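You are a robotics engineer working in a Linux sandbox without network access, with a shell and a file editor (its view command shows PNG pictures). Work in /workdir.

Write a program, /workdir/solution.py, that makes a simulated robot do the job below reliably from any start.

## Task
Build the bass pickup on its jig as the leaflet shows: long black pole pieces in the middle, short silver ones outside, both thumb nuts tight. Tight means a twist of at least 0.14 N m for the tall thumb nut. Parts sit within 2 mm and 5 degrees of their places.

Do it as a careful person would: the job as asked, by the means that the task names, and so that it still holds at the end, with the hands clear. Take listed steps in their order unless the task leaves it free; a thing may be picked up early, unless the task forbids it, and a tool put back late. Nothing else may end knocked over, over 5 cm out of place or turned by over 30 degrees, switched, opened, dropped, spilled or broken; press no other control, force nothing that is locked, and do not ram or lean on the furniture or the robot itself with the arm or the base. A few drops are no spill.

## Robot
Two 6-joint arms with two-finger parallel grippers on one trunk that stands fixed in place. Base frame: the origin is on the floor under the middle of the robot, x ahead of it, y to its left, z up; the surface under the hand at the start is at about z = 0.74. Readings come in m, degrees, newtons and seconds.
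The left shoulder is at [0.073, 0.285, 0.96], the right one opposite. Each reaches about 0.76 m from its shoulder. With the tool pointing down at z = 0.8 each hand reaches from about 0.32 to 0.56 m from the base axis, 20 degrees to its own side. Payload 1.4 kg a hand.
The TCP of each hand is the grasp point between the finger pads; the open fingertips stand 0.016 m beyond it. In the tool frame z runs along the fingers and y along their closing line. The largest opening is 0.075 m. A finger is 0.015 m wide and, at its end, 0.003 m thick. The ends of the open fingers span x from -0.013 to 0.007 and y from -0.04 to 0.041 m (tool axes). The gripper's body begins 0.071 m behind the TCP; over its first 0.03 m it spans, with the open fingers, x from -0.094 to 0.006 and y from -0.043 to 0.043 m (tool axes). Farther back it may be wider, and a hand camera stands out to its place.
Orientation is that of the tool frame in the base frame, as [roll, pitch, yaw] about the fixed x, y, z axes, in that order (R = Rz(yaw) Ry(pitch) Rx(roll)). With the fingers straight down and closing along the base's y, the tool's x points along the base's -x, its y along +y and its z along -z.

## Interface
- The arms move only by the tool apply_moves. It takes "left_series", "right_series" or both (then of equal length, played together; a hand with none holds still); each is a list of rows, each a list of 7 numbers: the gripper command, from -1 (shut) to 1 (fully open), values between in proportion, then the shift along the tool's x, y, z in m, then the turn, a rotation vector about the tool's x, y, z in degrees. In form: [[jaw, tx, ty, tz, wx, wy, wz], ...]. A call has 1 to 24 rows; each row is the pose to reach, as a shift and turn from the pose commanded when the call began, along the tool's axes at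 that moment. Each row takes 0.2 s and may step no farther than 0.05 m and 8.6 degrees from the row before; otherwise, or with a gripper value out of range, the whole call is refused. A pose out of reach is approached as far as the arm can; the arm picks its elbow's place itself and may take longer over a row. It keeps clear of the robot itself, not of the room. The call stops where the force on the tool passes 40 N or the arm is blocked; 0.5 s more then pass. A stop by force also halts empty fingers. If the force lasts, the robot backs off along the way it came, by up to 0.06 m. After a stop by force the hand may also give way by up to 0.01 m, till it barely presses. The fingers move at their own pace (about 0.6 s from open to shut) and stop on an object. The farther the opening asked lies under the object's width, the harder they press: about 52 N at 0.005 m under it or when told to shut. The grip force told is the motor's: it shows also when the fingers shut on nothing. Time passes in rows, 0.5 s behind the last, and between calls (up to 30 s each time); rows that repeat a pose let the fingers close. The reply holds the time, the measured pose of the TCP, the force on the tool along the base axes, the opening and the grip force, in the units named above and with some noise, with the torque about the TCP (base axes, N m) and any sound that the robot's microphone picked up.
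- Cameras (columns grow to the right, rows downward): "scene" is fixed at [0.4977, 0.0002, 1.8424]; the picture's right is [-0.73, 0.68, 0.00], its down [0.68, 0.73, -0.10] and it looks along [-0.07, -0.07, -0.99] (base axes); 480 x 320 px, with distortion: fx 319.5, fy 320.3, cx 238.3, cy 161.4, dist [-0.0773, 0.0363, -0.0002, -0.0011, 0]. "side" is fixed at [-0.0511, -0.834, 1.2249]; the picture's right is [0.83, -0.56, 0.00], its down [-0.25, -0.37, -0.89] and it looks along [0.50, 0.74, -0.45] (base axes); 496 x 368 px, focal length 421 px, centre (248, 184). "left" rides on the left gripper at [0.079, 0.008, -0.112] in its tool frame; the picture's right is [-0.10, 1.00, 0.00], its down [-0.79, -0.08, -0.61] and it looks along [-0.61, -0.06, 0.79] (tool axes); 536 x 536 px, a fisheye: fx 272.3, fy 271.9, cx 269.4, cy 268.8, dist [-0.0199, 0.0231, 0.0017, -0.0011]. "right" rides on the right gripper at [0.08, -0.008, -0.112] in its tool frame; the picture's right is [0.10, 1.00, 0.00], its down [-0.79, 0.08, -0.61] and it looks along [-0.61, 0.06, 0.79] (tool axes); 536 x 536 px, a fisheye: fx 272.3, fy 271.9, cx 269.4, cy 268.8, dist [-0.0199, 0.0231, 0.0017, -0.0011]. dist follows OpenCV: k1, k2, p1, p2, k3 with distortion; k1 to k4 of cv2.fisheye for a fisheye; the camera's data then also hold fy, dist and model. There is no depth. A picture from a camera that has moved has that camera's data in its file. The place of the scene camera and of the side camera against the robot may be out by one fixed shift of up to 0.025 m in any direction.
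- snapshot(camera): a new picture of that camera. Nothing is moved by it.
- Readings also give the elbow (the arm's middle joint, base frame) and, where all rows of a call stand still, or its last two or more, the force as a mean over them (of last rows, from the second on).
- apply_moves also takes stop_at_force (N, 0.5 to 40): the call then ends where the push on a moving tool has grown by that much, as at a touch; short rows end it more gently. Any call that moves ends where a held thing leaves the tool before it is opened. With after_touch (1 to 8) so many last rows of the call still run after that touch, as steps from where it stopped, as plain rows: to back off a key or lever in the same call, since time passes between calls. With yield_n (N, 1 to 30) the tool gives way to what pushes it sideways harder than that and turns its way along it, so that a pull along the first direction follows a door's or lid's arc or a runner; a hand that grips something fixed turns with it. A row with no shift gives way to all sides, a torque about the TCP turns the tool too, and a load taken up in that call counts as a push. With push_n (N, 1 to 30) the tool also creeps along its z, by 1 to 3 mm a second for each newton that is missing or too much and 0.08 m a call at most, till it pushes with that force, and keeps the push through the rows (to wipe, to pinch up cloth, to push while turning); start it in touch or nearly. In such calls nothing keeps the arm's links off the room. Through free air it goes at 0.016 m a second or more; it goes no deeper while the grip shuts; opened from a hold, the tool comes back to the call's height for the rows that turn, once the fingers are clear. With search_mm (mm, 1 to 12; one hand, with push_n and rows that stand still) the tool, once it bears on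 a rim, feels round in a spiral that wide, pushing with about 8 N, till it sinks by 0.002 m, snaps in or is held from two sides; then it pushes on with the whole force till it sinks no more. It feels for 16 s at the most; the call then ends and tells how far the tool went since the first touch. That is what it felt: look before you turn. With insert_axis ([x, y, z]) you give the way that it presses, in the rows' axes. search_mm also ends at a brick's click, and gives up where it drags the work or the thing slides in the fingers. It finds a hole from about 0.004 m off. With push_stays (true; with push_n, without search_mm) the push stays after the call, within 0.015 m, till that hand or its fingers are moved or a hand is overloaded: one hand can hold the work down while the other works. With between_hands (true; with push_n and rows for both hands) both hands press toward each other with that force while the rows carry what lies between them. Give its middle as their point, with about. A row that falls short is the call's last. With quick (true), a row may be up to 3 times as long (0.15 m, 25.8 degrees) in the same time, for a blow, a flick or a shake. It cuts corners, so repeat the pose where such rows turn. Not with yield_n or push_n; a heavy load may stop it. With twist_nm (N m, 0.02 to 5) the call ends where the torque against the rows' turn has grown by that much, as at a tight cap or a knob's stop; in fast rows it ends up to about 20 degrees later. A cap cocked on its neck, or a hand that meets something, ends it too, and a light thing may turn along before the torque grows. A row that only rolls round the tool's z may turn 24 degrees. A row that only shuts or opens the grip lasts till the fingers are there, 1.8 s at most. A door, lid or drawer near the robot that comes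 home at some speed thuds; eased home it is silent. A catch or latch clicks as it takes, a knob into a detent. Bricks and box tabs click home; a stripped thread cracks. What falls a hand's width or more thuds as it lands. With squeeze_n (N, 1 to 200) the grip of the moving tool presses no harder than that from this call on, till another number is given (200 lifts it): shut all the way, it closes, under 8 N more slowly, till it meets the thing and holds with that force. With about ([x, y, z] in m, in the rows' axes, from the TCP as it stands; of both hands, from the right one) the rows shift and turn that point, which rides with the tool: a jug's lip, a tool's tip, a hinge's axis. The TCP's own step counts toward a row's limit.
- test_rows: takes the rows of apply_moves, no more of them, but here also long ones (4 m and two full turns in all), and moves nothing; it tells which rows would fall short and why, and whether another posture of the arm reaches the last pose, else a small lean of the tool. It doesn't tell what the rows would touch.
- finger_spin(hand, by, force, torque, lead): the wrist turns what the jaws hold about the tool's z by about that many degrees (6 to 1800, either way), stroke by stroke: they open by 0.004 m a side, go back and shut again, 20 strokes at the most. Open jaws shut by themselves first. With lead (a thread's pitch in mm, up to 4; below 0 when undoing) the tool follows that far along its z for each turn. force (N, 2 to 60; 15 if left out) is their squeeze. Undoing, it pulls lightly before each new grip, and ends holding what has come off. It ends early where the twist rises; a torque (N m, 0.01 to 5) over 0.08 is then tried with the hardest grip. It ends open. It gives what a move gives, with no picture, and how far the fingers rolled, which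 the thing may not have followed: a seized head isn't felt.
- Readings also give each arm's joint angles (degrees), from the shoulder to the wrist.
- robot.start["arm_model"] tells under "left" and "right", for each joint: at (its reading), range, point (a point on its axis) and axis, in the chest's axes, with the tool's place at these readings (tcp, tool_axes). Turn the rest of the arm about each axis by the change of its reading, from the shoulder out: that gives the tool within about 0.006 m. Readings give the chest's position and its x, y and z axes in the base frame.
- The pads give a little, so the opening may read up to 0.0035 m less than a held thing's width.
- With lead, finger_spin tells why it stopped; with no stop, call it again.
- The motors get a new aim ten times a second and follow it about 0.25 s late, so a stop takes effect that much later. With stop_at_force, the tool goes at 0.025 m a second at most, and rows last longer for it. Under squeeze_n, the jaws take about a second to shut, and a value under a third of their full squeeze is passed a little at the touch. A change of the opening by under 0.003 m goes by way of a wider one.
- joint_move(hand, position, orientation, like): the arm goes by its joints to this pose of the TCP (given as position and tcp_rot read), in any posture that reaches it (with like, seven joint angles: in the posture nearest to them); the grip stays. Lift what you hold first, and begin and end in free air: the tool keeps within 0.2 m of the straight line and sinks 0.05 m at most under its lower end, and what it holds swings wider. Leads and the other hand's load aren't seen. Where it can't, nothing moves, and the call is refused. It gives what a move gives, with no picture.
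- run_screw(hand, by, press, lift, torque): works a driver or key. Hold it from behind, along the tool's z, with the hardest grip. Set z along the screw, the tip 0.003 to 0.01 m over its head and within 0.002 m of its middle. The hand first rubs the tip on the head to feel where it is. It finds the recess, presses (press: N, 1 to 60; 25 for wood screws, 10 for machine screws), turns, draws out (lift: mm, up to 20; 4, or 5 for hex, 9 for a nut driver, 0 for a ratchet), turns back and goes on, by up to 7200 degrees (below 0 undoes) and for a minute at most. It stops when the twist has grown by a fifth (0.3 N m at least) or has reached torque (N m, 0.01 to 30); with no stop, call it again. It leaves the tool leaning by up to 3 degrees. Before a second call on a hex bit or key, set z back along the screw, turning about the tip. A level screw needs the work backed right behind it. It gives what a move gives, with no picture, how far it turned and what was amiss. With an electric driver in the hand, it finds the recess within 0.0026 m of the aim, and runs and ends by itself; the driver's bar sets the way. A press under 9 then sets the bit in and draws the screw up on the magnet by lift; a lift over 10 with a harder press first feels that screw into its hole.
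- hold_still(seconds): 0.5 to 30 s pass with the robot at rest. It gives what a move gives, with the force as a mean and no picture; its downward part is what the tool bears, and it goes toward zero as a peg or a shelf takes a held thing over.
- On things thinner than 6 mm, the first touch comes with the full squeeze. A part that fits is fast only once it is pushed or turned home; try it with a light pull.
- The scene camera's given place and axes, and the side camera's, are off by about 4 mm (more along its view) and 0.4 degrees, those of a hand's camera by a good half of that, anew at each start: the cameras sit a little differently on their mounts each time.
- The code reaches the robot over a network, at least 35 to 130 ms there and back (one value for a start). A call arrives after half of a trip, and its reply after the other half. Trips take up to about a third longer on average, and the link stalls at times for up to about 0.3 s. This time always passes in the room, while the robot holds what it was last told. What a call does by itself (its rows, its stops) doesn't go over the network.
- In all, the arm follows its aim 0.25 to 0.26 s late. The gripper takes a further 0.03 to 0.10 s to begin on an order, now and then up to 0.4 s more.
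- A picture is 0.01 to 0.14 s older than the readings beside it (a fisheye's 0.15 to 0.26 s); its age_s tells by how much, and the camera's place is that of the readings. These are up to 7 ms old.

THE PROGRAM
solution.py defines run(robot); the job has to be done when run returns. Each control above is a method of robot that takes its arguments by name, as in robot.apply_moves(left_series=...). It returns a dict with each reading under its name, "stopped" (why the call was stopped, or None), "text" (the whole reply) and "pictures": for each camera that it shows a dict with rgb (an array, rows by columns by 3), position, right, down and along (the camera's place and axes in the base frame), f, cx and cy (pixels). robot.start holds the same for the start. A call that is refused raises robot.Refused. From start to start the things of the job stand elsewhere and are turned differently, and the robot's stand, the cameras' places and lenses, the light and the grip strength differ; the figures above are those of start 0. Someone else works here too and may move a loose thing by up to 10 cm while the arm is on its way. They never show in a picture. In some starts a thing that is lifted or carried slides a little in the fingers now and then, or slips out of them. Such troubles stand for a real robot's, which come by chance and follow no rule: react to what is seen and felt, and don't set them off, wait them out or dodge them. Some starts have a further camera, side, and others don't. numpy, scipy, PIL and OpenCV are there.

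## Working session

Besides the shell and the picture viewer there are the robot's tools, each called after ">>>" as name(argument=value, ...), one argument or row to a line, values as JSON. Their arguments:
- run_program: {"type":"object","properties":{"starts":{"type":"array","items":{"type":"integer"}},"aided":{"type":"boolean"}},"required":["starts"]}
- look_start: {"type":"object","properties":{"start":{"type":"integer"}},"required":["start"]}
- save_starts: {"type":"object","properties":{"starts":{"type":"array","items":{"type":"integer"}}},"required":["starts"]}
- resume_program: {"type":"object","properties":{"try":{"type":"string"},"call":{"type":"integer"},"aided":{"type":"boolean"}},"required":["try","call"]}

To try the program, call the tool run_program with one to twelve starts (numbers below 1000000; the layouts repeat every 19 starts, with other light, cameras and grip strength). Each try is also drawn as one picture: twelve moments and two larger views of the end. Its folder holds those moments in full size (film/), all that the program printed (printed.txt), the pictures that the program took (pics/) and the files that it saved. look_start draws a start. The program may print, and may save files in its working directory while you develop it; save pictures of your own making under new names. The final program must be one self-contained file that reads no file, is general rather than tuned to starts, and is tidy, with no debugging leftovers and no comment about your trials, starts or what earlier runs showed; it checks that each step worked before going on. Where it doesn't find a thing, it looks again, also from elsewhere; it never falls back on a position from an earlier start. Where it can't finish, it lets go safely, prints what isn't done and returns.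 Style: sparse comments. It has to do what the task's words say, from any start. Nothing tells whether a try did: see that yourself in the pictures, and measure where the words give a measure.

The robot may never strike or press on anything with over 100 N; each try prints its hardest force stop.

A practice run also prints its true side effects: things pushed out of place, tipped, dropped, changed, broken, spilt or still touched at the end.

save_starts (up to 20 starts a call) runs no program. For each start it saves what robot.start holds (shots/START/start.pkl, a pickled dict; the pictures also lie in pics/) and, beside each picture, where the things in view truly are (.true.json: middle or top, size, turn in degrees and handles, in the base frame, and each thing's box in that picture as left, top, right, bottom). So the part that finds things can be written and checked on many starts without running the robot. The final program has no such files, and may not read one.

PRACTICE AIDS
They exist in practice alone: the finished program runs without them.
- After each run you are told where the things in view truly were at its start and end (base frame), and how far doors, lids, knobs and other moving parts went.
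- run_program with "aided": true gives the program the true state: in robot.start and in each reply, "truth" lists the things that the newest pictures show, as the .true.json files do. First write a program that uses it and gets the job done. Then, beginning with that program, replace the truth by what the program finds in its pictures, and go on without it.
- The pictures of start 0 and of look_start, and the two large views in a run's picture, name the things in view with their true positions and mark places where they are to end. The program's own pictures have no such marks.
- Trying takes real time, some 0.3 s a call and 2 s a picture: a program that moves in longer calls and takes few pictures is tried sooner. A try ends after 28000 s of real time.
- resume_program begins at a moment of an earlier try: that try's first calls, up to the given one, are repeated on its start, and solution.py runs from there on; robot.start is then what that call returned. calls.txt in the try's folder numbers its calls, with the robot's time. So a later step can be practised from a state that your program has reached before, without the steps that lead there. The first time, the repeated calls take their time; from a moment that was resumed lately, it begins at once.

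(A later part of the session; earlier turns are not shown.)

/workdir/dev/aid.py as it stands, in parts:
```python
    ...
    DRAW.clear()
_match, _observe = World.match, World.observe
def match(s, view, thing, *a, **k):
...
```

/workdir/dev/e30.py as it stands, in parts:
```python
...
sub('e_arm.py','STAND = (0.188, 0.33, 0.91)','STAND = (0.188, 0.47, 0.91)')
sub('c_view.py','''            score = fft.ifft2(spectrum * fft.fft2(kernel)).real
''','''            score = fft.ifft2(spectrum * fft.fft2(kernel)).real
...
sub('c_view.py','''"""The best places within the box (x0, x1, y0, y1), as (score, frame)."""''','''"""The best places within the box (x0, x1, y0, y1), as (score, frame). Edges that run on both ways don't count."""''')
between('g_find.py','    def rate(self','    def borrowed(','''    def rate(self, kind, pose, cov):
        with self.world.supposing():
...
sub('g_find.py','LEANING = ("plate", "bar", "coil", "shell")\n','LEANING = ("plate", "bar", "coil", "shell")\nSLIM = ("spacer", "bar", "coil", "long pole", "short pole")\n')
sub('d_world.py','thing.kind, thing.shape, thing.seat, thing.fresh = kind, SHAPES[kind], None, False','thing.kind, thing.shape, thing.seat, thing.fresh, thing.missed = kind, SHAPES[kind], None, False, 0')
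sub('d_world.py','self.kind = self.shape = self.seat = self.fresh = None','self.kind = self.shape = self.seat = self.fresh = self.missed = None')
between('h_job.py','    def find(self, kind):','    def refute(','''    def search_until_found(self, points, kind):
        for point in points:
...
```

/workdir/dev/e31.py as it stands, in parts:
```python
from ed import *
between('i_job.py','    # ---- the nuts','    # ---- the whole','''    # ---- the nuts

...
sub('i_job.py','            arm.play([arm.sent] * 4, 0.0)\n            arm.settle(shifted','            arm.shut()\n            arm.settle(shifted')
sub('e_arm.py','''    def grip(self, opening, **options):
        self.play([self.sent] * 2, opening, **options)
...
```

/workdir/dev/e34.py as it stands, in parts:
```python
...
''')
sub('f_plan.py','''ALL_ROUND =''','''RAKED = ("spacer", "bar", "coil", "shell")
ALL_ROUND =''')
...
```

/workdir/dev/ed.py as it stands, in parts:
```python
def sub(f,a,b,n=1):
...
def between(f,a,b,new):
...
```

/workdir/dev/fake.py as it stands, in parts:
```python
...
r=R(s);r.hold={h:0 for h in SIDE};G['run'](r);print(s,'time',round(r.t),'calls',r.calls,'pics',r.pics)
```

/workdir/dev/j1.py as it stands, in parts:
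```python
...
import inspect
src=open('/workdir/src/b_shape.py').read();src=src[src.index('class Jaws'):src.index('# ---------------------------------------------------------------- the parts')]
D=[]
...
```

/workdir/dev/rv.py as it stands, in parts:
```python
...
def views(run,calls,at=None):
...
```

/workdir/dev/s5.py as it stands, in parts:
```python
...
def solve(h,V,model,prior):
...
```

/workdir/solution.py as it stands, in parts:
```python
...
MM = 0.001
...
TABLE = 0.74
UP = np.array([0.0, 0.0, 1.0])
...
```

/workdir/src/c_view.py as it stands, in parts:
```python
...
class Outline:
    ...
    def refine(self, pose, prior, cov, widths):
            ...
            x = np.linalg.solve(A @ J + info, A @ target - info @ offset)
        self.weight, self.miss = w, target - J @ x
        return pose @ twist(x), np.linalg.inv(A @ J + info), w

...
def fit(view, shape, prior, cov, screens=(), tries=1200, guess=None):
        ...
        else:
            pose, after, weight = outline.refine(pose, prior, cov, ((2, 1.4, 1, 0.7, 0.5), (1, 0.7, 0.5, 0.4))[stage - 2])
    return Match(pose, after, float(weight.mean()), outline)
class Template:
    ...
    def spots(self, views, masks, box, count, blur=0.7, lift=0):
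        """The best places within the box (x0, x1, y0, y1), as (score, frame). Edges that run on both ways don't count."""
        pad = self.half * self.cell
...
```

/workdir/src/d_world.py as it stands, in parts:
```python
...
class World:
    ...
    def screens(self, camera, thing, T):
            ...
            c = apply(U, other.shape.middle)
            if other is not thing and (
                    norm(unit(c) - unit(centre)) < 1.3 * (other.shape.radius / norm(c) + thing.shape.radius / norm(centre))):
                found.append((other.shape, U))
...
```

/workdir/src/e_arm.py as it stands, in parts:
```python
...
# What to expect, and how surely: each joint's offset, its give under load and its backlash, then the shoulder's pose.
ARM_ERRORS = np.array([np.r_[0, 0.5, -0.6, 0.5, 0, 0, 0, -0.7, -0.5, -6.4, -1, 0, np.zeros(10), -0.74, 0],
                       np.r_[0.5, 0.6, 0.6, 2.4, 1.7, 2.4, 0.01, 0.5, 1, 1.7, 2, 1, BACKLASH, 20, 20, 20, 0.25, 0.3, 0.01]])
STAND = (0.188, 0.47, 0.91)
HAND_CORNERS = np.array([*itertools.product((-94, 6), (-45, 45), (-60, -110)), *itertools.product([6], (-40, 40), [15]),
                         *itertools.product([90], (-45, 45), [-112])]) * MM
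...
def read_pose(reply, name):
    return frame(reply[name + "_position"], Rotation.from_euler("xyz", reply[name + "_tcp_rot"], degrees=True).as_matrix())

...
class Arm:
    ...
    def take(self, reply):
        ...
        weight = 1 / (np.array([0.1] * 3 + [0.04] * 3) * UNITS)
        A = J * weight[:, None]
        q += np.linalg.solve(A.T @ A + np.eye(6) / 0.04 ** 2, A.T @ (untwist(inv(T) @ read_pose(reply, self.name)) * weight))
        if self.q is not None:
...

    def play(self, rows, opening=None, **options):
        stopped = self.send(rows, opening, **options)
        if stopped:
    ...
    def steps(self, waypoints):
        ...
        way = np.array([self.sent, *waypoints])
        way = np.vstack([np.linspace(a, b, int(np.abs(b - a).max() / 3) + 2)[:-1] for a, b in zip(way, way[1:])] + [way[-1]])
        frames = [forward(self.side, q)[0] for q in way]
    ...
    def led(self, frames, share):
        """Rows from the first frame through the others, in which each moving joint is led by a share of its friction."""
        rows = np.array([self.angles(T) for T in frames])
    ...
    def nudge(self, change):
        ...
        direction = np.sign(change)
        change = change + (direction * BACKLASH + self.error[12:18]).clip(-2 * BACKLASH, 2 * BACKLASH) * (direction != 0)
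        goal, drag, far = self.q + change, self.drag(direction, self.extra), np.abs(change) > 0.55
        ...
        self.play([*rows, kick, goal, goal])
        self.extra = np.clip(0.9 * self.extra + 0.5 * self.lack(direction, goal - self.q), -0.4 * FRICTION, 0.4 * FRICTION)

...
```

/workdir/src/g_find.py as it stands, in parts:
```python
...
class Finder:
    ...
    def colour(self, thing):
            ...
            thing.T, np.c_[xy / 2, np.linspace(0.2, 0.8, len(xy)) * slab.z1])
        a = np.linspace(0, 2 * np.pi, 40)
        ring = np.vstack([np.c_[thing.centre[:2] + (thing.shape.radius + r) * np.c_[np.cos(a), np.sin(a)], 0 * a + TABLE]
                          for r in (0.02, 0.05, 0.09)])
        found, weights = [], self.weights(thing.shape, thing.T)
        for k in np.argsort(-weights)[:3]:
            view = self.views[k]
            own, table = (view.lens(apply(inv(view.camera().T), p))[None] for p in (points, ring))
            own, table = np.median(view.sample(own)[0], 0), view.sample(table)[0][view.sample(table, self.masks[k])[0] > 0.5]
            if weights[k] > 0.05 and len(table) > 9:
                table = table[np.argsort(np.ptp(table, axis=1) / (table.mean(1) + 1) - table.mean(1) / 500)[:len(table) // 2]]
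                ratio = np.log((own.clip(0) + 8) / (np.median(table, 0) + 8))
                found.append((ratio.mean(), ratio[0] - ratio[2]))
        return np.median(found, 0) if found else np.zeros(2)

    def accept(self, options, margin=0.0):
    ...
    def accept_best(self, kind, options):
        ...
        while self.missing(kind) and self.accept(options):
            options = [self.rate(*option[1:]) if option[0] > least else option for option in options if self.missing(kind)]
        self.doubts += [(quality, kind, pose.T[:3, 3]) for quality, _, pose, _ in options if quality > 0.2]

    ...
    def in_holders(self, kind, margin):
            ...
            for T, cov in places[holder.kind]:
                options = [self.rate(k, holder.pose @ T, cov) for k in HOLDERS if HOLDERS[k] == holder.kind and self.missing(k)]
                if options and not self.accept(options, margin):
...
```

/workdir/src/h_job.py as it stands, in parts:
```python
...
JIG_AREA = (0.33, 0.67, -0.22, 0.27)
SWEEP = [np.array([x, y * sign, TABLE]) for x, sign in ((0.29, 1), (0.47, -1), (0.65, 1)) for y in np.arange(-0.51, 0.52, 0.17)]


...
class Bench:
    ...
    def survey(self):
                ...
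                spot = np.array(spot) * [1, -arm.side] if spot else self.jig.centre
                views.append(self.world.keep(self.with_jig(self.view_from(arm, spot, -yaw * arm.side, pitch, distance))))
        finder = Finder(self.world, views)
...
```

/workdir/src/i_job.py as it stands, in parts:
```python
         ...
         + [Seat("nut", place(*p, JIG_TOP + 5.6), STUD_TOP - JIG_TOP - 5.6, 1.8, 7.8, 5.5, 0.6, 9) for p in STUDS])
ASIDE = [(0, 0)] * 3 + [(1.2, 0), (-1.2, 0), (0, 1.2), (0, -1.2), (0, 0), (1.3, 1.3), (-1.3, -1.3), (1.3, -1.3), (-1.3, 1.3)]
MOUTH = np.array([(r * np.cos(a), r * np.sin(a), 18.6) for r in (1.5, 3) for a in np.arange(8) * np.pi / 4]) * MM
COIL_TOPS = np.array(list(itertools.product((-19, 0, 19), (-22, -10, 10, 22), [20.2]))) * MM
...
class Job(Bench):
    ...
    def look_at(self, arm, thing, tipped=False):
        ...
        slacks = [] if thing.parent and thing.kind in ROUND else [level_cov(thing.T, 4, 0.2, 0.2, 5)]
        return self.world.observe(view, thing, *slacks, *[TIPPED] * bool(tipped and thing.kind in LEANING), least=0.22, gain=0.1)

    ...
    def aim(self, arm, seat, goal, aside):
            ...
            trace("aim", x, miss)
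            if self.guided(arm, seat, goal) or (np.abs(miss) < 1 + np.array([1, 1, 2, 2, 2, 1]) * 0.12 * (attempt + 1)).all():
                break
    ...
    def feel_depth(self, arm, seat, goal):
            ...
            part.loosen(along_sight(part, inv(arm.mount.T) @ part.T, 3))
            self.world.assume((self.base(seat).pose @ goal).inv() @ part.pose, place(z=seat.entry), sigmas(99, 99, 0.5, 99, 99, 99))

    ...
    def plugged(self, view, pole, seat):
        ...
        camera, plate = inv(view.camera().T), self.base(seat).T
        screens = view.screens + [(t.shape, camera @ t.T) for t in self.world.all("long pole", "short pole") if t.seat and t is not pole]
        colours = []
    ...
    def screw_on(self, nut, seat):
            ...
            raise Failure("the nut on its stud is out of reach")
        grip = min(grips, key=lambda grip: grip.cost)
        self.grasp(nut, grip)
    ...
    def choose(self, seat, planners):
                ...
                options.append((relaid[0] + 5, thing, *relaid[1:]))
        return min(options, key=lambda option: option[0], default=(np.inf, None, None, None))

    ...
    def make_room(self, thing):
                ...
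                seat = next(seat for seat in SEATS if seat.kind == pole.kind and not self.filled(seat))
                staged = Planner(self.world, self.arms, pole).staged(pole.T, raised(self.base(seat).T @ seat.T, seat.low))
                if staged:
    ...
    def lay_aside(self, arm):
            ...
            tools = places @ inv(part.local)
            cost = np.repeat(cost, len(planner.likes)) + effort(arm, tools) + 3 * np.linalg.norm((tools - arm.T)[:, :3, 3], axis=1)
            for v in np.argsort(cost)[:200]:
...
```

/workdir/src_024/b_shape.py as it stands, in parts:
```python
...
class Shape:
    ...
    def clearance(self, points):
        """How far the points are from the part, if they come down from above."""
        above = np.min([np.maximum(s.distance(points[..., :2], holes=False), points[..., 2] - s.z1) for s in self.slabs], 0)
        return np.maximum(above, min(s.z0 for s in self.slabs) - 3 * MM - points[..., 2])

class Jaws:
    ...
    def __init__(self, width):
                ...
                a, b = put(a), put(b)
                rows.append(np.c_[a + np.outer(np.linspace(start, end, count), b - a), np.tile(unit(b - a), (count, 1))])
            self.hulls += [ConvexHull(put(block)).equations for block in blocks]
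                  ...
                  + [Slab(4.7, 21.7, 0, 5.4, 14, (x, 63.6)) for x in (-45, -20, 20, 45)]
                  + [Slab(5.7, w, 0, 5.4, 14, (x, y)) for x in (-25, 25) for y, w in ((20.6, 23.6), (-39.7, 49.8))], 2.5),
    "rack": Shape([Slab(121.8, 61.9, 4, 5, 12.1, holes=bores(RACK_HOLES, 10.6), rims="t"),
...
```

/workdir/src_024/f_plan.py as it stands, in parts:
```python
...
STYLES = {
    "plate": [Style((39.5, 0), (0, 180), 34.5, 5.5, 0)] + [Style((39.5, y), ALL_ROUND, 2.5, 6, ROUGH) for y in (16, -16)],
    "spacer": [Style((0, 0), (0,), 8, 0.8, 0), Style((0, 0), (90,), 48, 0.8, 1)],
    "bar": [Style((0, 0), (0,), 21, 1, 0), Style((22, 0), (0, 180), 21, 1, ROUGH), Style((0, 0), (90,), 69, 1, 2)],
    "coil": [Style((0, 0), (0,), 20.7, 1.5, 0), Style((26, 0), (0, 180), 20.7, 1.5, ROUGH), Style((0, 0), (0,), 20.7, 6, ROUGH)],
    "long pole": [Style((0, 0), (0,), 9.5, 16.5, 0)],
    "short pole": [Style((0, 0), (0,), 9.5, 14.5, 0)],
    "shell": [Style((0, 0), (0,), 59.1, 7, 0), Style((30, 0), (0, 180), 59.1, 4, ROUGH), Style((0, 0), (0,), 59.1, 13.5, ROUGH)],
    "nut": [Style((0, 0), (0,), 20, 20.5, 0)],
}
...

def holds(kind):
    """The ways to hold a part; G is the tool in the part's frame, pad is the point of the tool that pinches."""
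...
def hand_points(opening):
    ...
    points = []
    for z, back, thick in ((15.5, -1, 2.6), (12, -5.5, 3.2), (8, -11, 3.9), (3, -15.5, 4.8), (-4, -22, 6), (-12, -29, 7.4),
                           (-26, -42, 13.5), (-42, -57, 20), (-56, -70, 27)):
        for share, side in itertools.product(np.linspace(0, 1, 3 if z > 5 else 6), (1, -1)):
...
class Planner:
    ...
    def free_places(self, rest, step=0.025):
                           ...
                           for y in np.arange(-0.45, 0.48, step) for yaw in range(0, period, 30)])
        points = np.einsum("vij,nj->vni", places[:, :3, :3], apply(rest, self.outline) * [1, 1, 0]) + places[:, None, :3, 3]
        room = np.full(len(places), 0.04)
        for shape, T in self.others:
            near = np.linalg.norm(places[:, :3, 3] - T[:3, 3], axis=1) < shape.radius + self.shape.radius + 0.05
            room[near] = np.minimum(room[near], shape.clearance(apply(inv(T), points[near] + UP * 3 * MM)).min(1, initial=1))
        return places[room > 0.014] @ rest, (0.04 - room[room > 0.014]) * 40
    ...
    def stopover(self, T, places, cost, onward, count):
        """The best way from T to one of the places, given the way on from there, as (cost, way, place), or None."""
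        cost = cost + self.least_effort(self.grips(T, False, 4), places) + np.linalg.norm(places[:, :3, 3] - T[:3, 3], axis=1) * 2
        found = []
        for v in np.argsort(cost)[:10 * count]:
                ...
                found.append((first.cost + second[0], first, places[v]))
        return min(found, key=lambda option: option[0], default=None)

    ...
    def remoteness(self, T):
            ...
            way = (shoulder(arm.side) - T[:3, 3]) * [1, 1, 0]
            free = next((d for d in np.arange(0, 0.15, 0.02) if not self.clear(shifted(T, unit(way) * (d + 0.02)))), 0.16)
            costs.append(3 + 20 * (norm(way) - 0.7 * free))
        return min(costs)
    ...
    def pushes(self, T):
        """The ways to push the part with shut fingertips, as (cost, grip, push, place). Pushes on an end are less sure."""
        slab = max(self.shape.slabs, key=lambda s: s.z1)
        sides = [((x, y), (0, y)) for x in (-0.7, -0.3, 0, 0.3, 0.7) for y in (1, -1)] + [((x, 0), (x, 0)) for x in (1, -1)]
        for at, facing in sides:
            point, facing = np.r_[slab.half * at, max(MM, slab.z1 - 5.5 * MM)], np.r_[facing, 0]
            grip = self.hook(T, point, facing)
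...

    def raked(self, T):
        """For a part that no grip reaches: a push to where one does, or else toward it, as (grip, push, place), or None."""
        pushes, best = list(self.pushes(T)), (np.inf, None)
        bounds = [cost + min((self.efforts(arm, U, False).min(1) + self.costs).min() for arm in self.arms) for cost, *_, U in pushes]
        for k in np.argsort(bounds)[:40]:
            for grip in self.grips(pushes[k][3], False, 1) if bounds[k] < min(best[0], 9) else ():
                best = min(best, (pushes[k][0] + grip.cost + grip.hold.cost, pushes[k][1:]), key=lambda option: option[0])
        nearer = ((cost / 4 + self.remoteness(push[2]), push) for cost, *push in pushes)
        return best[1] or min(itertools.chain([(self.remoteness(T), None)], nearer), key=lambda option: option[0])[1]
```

```bash
cd /workdir/dev; cat > e32.py <<'E'
from ed import *
f='b_shape.py'
sub(f,'''        above = np.min([np.maximum(s.distance(points[..., :2], holes=False), points[..., 2] - s.z1) for s in self.slabs], 0)
        return np.maximum(above, min(s.z0 for s in self.slabs) - 3 * MM - points[..., 2])''','''        xy, z = points[..., :2], points[..., 2]
        above = np.min([np.maximum(s.distance(xy, holes=False), z - s.z1) for s in self.slabs], 0)
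        return np.maximum(above, min(s.z0 for s in self.slabs) - 3 * MM - z)''')
sub(f,'''                rows.append(np.c_[a + np.outer(np.linspace(start, end, count), b - a), np.tile(unit(b - a), (count, 1))])''','''                points = a + np.outer(np.linspace(start, end, count), b - a)
                rows.append(np.c_[points, np.tile(unit(b - a), (count, 1))])''')
sub(f,'''                  + [Slab(5.7, w, 0, 5.4, 14, (x, y)) for x in (-25, 25) for y, w in ((20.6, 23.6), (-39.7, 49.8))], 2.5),''','''                  + [Slab(5.7, width, 0, 5.4, 14, (x, y)) for x in (-25, 25)
                     for y, width in ((20.6, 23.6), (-39.7, 49.8))], 2.5),''')
f='c_view.py'
sub(f,'''            pose, after, weight = outline.refine(pose, prior, cov, ((2, 1.4, 1, 0.7, 0.5), (1, 0.7, 0.5, 0.4))[stage - 2])''','''            widths = (2, 1.4, 1, 0.7, 0.5) if stage == 2 else (1, 0.7, 0.5, 0.4)
            pose, after, weight = outline.refine(pose, prior, cov, widths)''')
sub(f,'''(score, frame). Edges that run on both ways don't count."""''','''(score, frame). Endless edges don't count."""''')
sub(f,'''        self.weight, self.miss = w, target - J @ x
''','')
f='d_world.py'
sub(f,'''            if other is not thing and (
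                    norm(unit(c) - unit(centre)) < 1.3 * (other.shape.radius / norm(c) + thing.shape.radius / norm(centre))):''','''            span = other.shape.radius / norm(c) + thing.shape.radius / norm(centre)
            if other is not thing and norm(unit(c) - unit(centre)) < 1.3 * span:''')
f='e_arm.py'
between(f,'ARM_ERRORS = ','STAND =','''ARM_ERRORS = np.array([
    np.r_[0, 0.5, -0.6, 0.5, 0, 0, 0, -0.7, -0.5, -6.4, -1, 0, np.zeros(10), -0.74, 0],
    np.r_[0.5, 0.6, 0.6, 2.4, 1.7, 2.4, 0.01, 0.5, 1, 1.7, 2, 1, BACKLASH, 20, 20, 20, 0.25, 0.3, 0.01]])
''')
sub(f,'''    return frame(reply[name + "_position"], Rotation.from_euler("xyz", reply[name + "_tcp_rot"], degrees=True).as_matrix())''','''    R = Rotation.from_euler("xyz", reply[name + "_tcp_rot"], degrees=True).as_matrix()
    return frame(reply[name + "_position"], R)''')
sub(f,'''        A = J * weight[:, None]
        q += np.linalg.solve(A.T @ A + np.eye(6) / 0.04 ** 2, A.T @ (untwist(inv(T) @ read_pose(reply, self.name)) * weight))''','''        A, miss = J * weight[:, None], untwist(inv(T) @ read_pose(reply, self.name)) * weight
        q += np.linalg.solve(A.T @ A + np.eye(6) / 0.04 ** 2, A.T @ miss)''')
sub(f,'''        way = np.vstack([np.linspace(a, b, int(np.abs(b - a).max() / 3) + 2)[:-1] for a, b in zip(way, way[1:])] + [way[-1]])''','''        legs = [np.linspace(a, b, int(np.abs(b - a).max() / 3) + 2)[:-1] for a, b in zip(way, way[1:])]
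        way = np.vstack(legs + [way[-1]])''')
sub(f,'in which each moving joint is led by a share of its friction','each moving joint led by a share of its friction')
sub(f,'''        change = change + (direction * BACKLASH + self.error[12:18]).clip(-2 * BACKLASH, 2 * BACKLASH) * (direction != 0)''','''        slack = np.clip(direction * BACKLASH + self.error[12:18], -2 * BACKLASH, 2 * BACKLASH)
        change = change + slack * (direction != 0)''')
sub(f,'''        self.extra = np.clip(0.9 * self.extra + 0.5 * self.lack(direction, goal - self.q), -0.4 * FRICTION, 0.4 * FRICTION)''','''        lack = self.lack(direction, goal - self.q)
        self.extra = np.clip(0.9 * self.extra + 0.5 * lack, -0.4 * FRICTION, 0.4 * FRICTION)''')
sub(f,'''    def play(self, rows, opening=None, **options):
        stopped = self.send(rows, opening, **options)''','''    def play(self, rows, opening=None):
        stopped = self.send(rows, opening)''')
f='f_plan.py'
sub(f,'''5.5, 0)] + [Style((39.5, y)''','''5.5, 0)]
    + [Style((39.5, y)''')
sub(f,'''20.7, 1.5, ROUGH), Style((0, 0)''','''20.7, 1.5, ROUGH),
             Style((0, 0)''')
sub(f,'''59.1, 4, ROUGH), Style((0, 0)''','''59.1, 4, ROUGH),
              Style((0, 0)''')
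sub(f,'''(-4, -22, 6), (-12, -29, 7.4),
                           (-26''','''(-4, -22, 6),
                           (-12, -29, 7.4), (-26''')
sub(f,'''        points = np.einsum("vij,nj->vni", places[:, :3, :3], apply(rest, self.outline) * [1, 1, 0]) + places[:, None, :3, 3]
''','''        footprint = apply(rest, self.outline) * [1, 1, 0] + UP * 3 * MM
        points = np.einsum("vij,nj->vni", places[:, :3, :3], footprint) + places[:, None, :3, 3]
''')
sub(f,'points[near] + UP * 3 * MM)','points[near])')
sub(f,'''        cost = cost + self.least_effort(self.grips(T, False, 4), places) + np.linalg.norm(places[:, :3, 3] - T[:3, 3], axis=1) * 2
''','''        distance = np.linalg.norm(places[:, :3, 3] - T[:3, 3], axis=1)
        cost = cost + self.least_effort(self.grips(T, False, 4), places) + 2 * distance
''')
sub(f,'''            free = next((d for d in np.arange(0, 0.15, 0.02) if not self.clear(shifted(T, unit(way) * (d + 0.02)))), 0.16)
            costs.append(3 + 20 * (norm(way) - 0.7 * free))''','''            blocked = (d for d in np.arange(0, 0.15, 0.02) if not self.clear(shifted(T, unit(way) * (d + 0.02))))
            costs.append(3 + 20 * (norm(way) - 0.7 * next(blocked, 0.16)))''')
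sub(f,'''as (cost, grip, push, place). Pushes on an end are less sure."""''','''as (cost, grip, push, place)."""''')
sub(f,'''for y in (1, -1)] + [((x, 0), (x, 0)) for x in (1, -1)]
        for at, facing in sides:''','''for y in (1, -1)]
        ends = [((x, 0), (x, 0)) for x in (1, -1)]
        for at, facing in sides + ends:''')
between(f,'    def raked(self',None,'''    def raked(self, T):
        """A push that brings the part to where a grip reaches it, or else nearer, as (grip, push, place), or None."""
        pushes, best = list(self.pushes(T)), (np.inf, None)
        bounds = [cost + min((self.efforts(arm, U, False).min(1) + self.costs).min() for arm in self.arms)
                  for cost, *_, U in pushes]
        for k in np.argsort(bounds)[:40]:
            for grip in self.grips(pushes[k][3], False, 1) if bounds[k] < min(best[0], 9) else ():
                best = cheapest([best, (pushes[k][0] + grip.cost + grip.hold.cost, pushes[k][1:])])
        nearer = ((cost / 4 + self.remoteness(push[2]), push) for cost, *push in pushes)
        return best[1] or cheapest(itertools.chain([(self.remoteness(T), None)], nearer))[1]
''')
sub(f,'return min(found, key=lambda option: option[0], default=None)','return cheapest(found)')
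sub(f,'''def holds(kind):''','''def cheapest(options, default=None):
    return min(options, key=lambda option: option[0], default=default)


def holds(kind):''')
f='g_find.py'
between(f,'        a = np.linspace(0, 2 * np.pi, 40)','        return np.median(found','''        a = np.linspace(0, 2 * np.pi, 40)
        circle, foot = np.c_[np.cos(a), np.sin(a), 0 * a], np.r_[thing.centre[:2], TABLE]
        ring = np.vstack([foot + (thing.shape.radius + r) * circle for r in (0.02, 0.05, 0.09)])
        found, weights = [], self.weights(thing.shape, thing.T)
        for k in np.argsort(-weights)[:3]:
            view = self.views[k]
            inside, outside = (view.lens(apply(inv(view.camera().T), p))[None] for p in (points, ring))
            own = np.median(view.sample(inside)[0], 0)
            table = view.sample(outside)[0][view.sample(outside, self.masks[k])[0] > 0.5]
            if weights[k] > 0.05 and len(table) > 9:
                greyest = np.argsort(np.ptp(table, axis=1) / (table.mean(1) + 1) - table.mean(1) / 500)
                ratio = np.log((own.clip(0) + 8) / (np.median(table[greyest[:len(table) // 2]], 0) + 8))
                found.append((ratio.mean(), ratio[0] - ratio[2]))
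''')
sub(f,'''option[0] > least else option for option in options if self.missing(kind)]''','''option[0] > least else option
                       for option in options if self.missing(kind)]''')
sub(f,'''                options = [self.rate(k, holder.pose @ T, cov) for k in HOLDERS if HOLDERS[k] == holder.kind and self.missing(k)]''','''                kinds = [k for k in HOLDERS if HOLDERS[k] == holder.kind and self.missing(k)]
                options = [self.rate(k, holder.pose @ T, cov) for k in kinds]''')
f='h_job.py'
sub(f,'''(0.65, 1)) for y in''','''(0.65, 1))
         for y in''')
sub(f,'''                views.append(self.world.keep(self.with_jig(self.view_from(arm, spot, -yaw * arm.side, pitch, distance))))''','''                view = self.view_from(arm, spot, -yaw * arm.side, pitch, distance)
                views.append(self.world.keep(self.with_jig(view)))''')
f='i_job.py'
sub(f,'''(0, 0), (1.3, 1.3), (-1.3''','''(0, 0),
                        (1.3, 1.3), (-1.3''')
sub(f,'''        return self.world.observe(view, thing, *slacks, *[TIPPED] * bool(tipped and thing.kind in LEANING), least=0.22, gain=0.1)''','''        if tipped and thing.kind in LEANING:
            slacks.append(TIPPED)
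        return self.world.observe(view, thing, *slacks, least=0.22, gain=0.1)''')
sub(f,'''            if self.guided(arm, seat, goal) or (np.abs(miss) < 1 + np.array([1, 1, 2, 2, 2, 1]) * 0.12 * (attempt + 1)).all():''','''            allowed = 1 + np.array([1, 1, 2, 2, 2, 1]) * 0.12 * (attempt + 1)
            if self.guided(arm, seat, goal) or (np.abs(miss) < allowed).all():''')
sub(f,'''            self.world.assume((self.base(seat).pose @ goal).inv() @ part.pose, place(z=seat.entry), sigmas(99, 99, 0.5, 99, 99, 99))''','''            over_seat = (self.base(seat).pose @ goal).inv() @ part.pose
            self.world.assume(over_seat, place(z=seat.entry), sigmas(99, 99, 0.5, 99, 99, 99))''')
sub(f,'''        screens = view.screens + [(t.shape, camera @ t.T) for t in self.world.all("long pole", "short pole") if t.seat and t is not pole]''','''        others = [t for t in self.world.all("long pole", "short pole") if t.seat and t is not pole]
        screens = view.screens + [(t.shape, camera @ t.T) for t in others]''')
sub(f,'''                staged = Planner(self.world, self.arms, pole).staged(pole.T, raised(self.base(seat).T @ seat.T, seat.low))''','''                goal = raised(self.base(seat).T @ seat.T, seat.low)
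                staged = Planner(self.world, self.arms, pole).staged(pole.T, goal)''')
sub(f,'''            cost = np.repeat(cost, len(planner.likes)) + effort(arm, tools) + 3 * np.linalg.norm((tools - arm.T)[:, :3, 3], axis=1)''','''            distance = np.linalg.norm((tools - arm.T)[:, :3, 3], axis=1)
            cost = np.repeat(cost, len(planner.likes)) + effort(arm, tools) + 3 * distance''')
sub(f,'return min(options, key=lambda option: option[0], default=(np.inf, None, None, None))','return cheapest(options, (np.inf, None, None, None))')
sub(f,'grip = min(grips, key=lambda grip: grip.cost)','grip = cheapest(grips)')
# the overlay's weights belong to the harness
s=open('aid.py').read()
if '_refine' not in s:
    s=s.replace("_match, _observe =","_refine = Outline.refine\ndef refine(s, *a):\n    r = _refine(s, *a); s.weight = r[2]; return r\nOutline.refine = refine\n_match, _observe =");open('aid.py','w').write(s)
E
python3 e32.py; cat > lint.py <<'E'
import ast,sys,re,collections
src=open(sys.argv[1]).read();t=ast.parse(src)
names=collections.Counter(n.id for n in ast.walk(t) if isinstance(n,ast.Name) and isinstance(n.ctx,ast.Load))
attrs=collections.Counter(n.attr for n in ast.walk(t) if isinstance(n,ast.Attribute) and isinstance(n.ctx,ast.Load))
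for n in ast.walk(t):
    if isinstance(n,(ast.Import,ast.ImportFrom)):
        for a in n.names:
            if not names[(a.asname or a.name).split('.')[0]]: print('import',a.name)
    if isinstance(n,(ast.FunctionDef,ast.ClassDef)) and not names[n.name]+attrs[n.name] and not n.name.startswith('__'): print('unused',n.name)
    if isinstance(n,ast.Attribute) and isinstance(n.ctx,ast.Store) and not attrs[n.attr]: print('attr',n.attr,n.lineno)
    if isinstance(n,ast.FunctionDef):
        loads={m.id for m in ast.walk(n) if isinstance(m,ast.Name) and isinstance(m.ctx,ast.Load)}
        for m in ast.walk(n):
            if isinstance(m,ast.Name) and isinstance(m.ctx,ast.Store) and m.id not in loads and m.id!='_': print('local',n.name,m.id)
        for a in n.args.args:
            if a.arg not in loads and a.arg!='self': print('arg',n.name,a.arg)
for n in t.body:
    if isinstance(n,ast.Assign):
        for m in ast.walk(n):
            if isinstance(m,ast.Name) and isinstance(m.ctx,ast.Store) and not names[m.id]: print('global',m.id)
for i,l in enumerate(src.split('\n'),1):
    if len(l)>120 or l!=l.rstrip(): print('long',i)
E
./mk_final.sh; python3 lint.py ../solution.py; ./mk.sh x4.py; (timeout 500 python3 fake.py 3 2>&1 | tail -4 & timeout 500 python3 fake.py 11 2>&1 | tail -4; wait)
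```

```text
  2404  14592 115248 solution.py
arg edges eye
local accept quality
local fill attempt
local leave attempt
the pickup is built and both nuts are tight
11 time 1393 calls 735 pics 292
the pickup is built and both nuts are tight
3 time 1437 calls 763 pics 284
```

```bash
cd /workdir; ls; ls dev; cat dev/x4.py; wc -l src/*.py
```

```text
__pycache__
dev
kin_check.py
mont.py
pics
runs
shots
solution.py
src
src_021
src_023
src_024
src_old
start0
tab.py
v
aid.py
b1.py
b2.py
b3.py
b4.py
b5.py
b6.py
base.py
body.py
body2.pkl
body3.py
body4.py
brief.sh
cal.py
d1.py
e1.py
e2.py
e3.py
e30.py
e31.py
e32.py
e33.py
e34.py
e35.py
e36.py
e37.py
e4.py
e5.py
e6.py
e7.py
ed.py
fake.py
g1.py
hp.py
j1.py
jigposes.pkl
jigposes2.pkl
l1.py
lay
lay.py
layouts.pkl
lib0.py
lint.py
mk.sh
mk_final.sh
mv.py
mv2.py
mv3.py
o1.py
o10.py
o11.py
o12.py
o13.py
o2.py
o3.py
o4.py
o5.py
o6.py
o7.py
o8.py
o9.py
old.py
ov.py
ov2.py
p1.py
p10.py
p11.py
p12.py
p13.py
p14.py
p15.py
p16.py
p17.py
p18.py
p19.py
p2.py
p20.py
p21.py
p22.py
p3.py
p4.py
p5.py
p6.py
p7.py
p8.py
p9.py
pl.py
rep.py
rv.py
s1.py
s10.py
s11.py
s12.py
s2.py
s3.py
s4.py
s5.py
s6.py
s7.py
s8.py
s9.py
sall.sh
shapes_p.py
vis.py
x1.py
x2.py
x3.py
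x4.py
x5.py
x6.py
x7.py
_fill, _survey = Job.fill, Job.survey
def fill(job, seat):
    i = [k for k, x in enumerate(SEATS) if x is seat][0]; checkpoint(job, i); _fill(job, seat); trace('DONE', i, seat.kind, round(job.arms[0].reply['time_s']), round(time.time() - T0))
def survey(job):
    QUIET[0] = True; (fake_survey if 'fake_survey' in globals() else _survey)(job); QUIET[0] = False; trace('surveyed', job.world.things); keep_layout(job)
Job.fill, Job.survey = fill, survey
LIMIT[:] = 8, 6200
run = guarded(run)
   106 src/a_geom.py
   209 src/b_shape.py
   254 src/c_view.py
   190 src/d_world.py
   316 src/e_arm.py
   298 src/f_plan.py
   256 src/g_find.py
   184 src/h_job.py
   611 src/i_job.py
  2424 total
```

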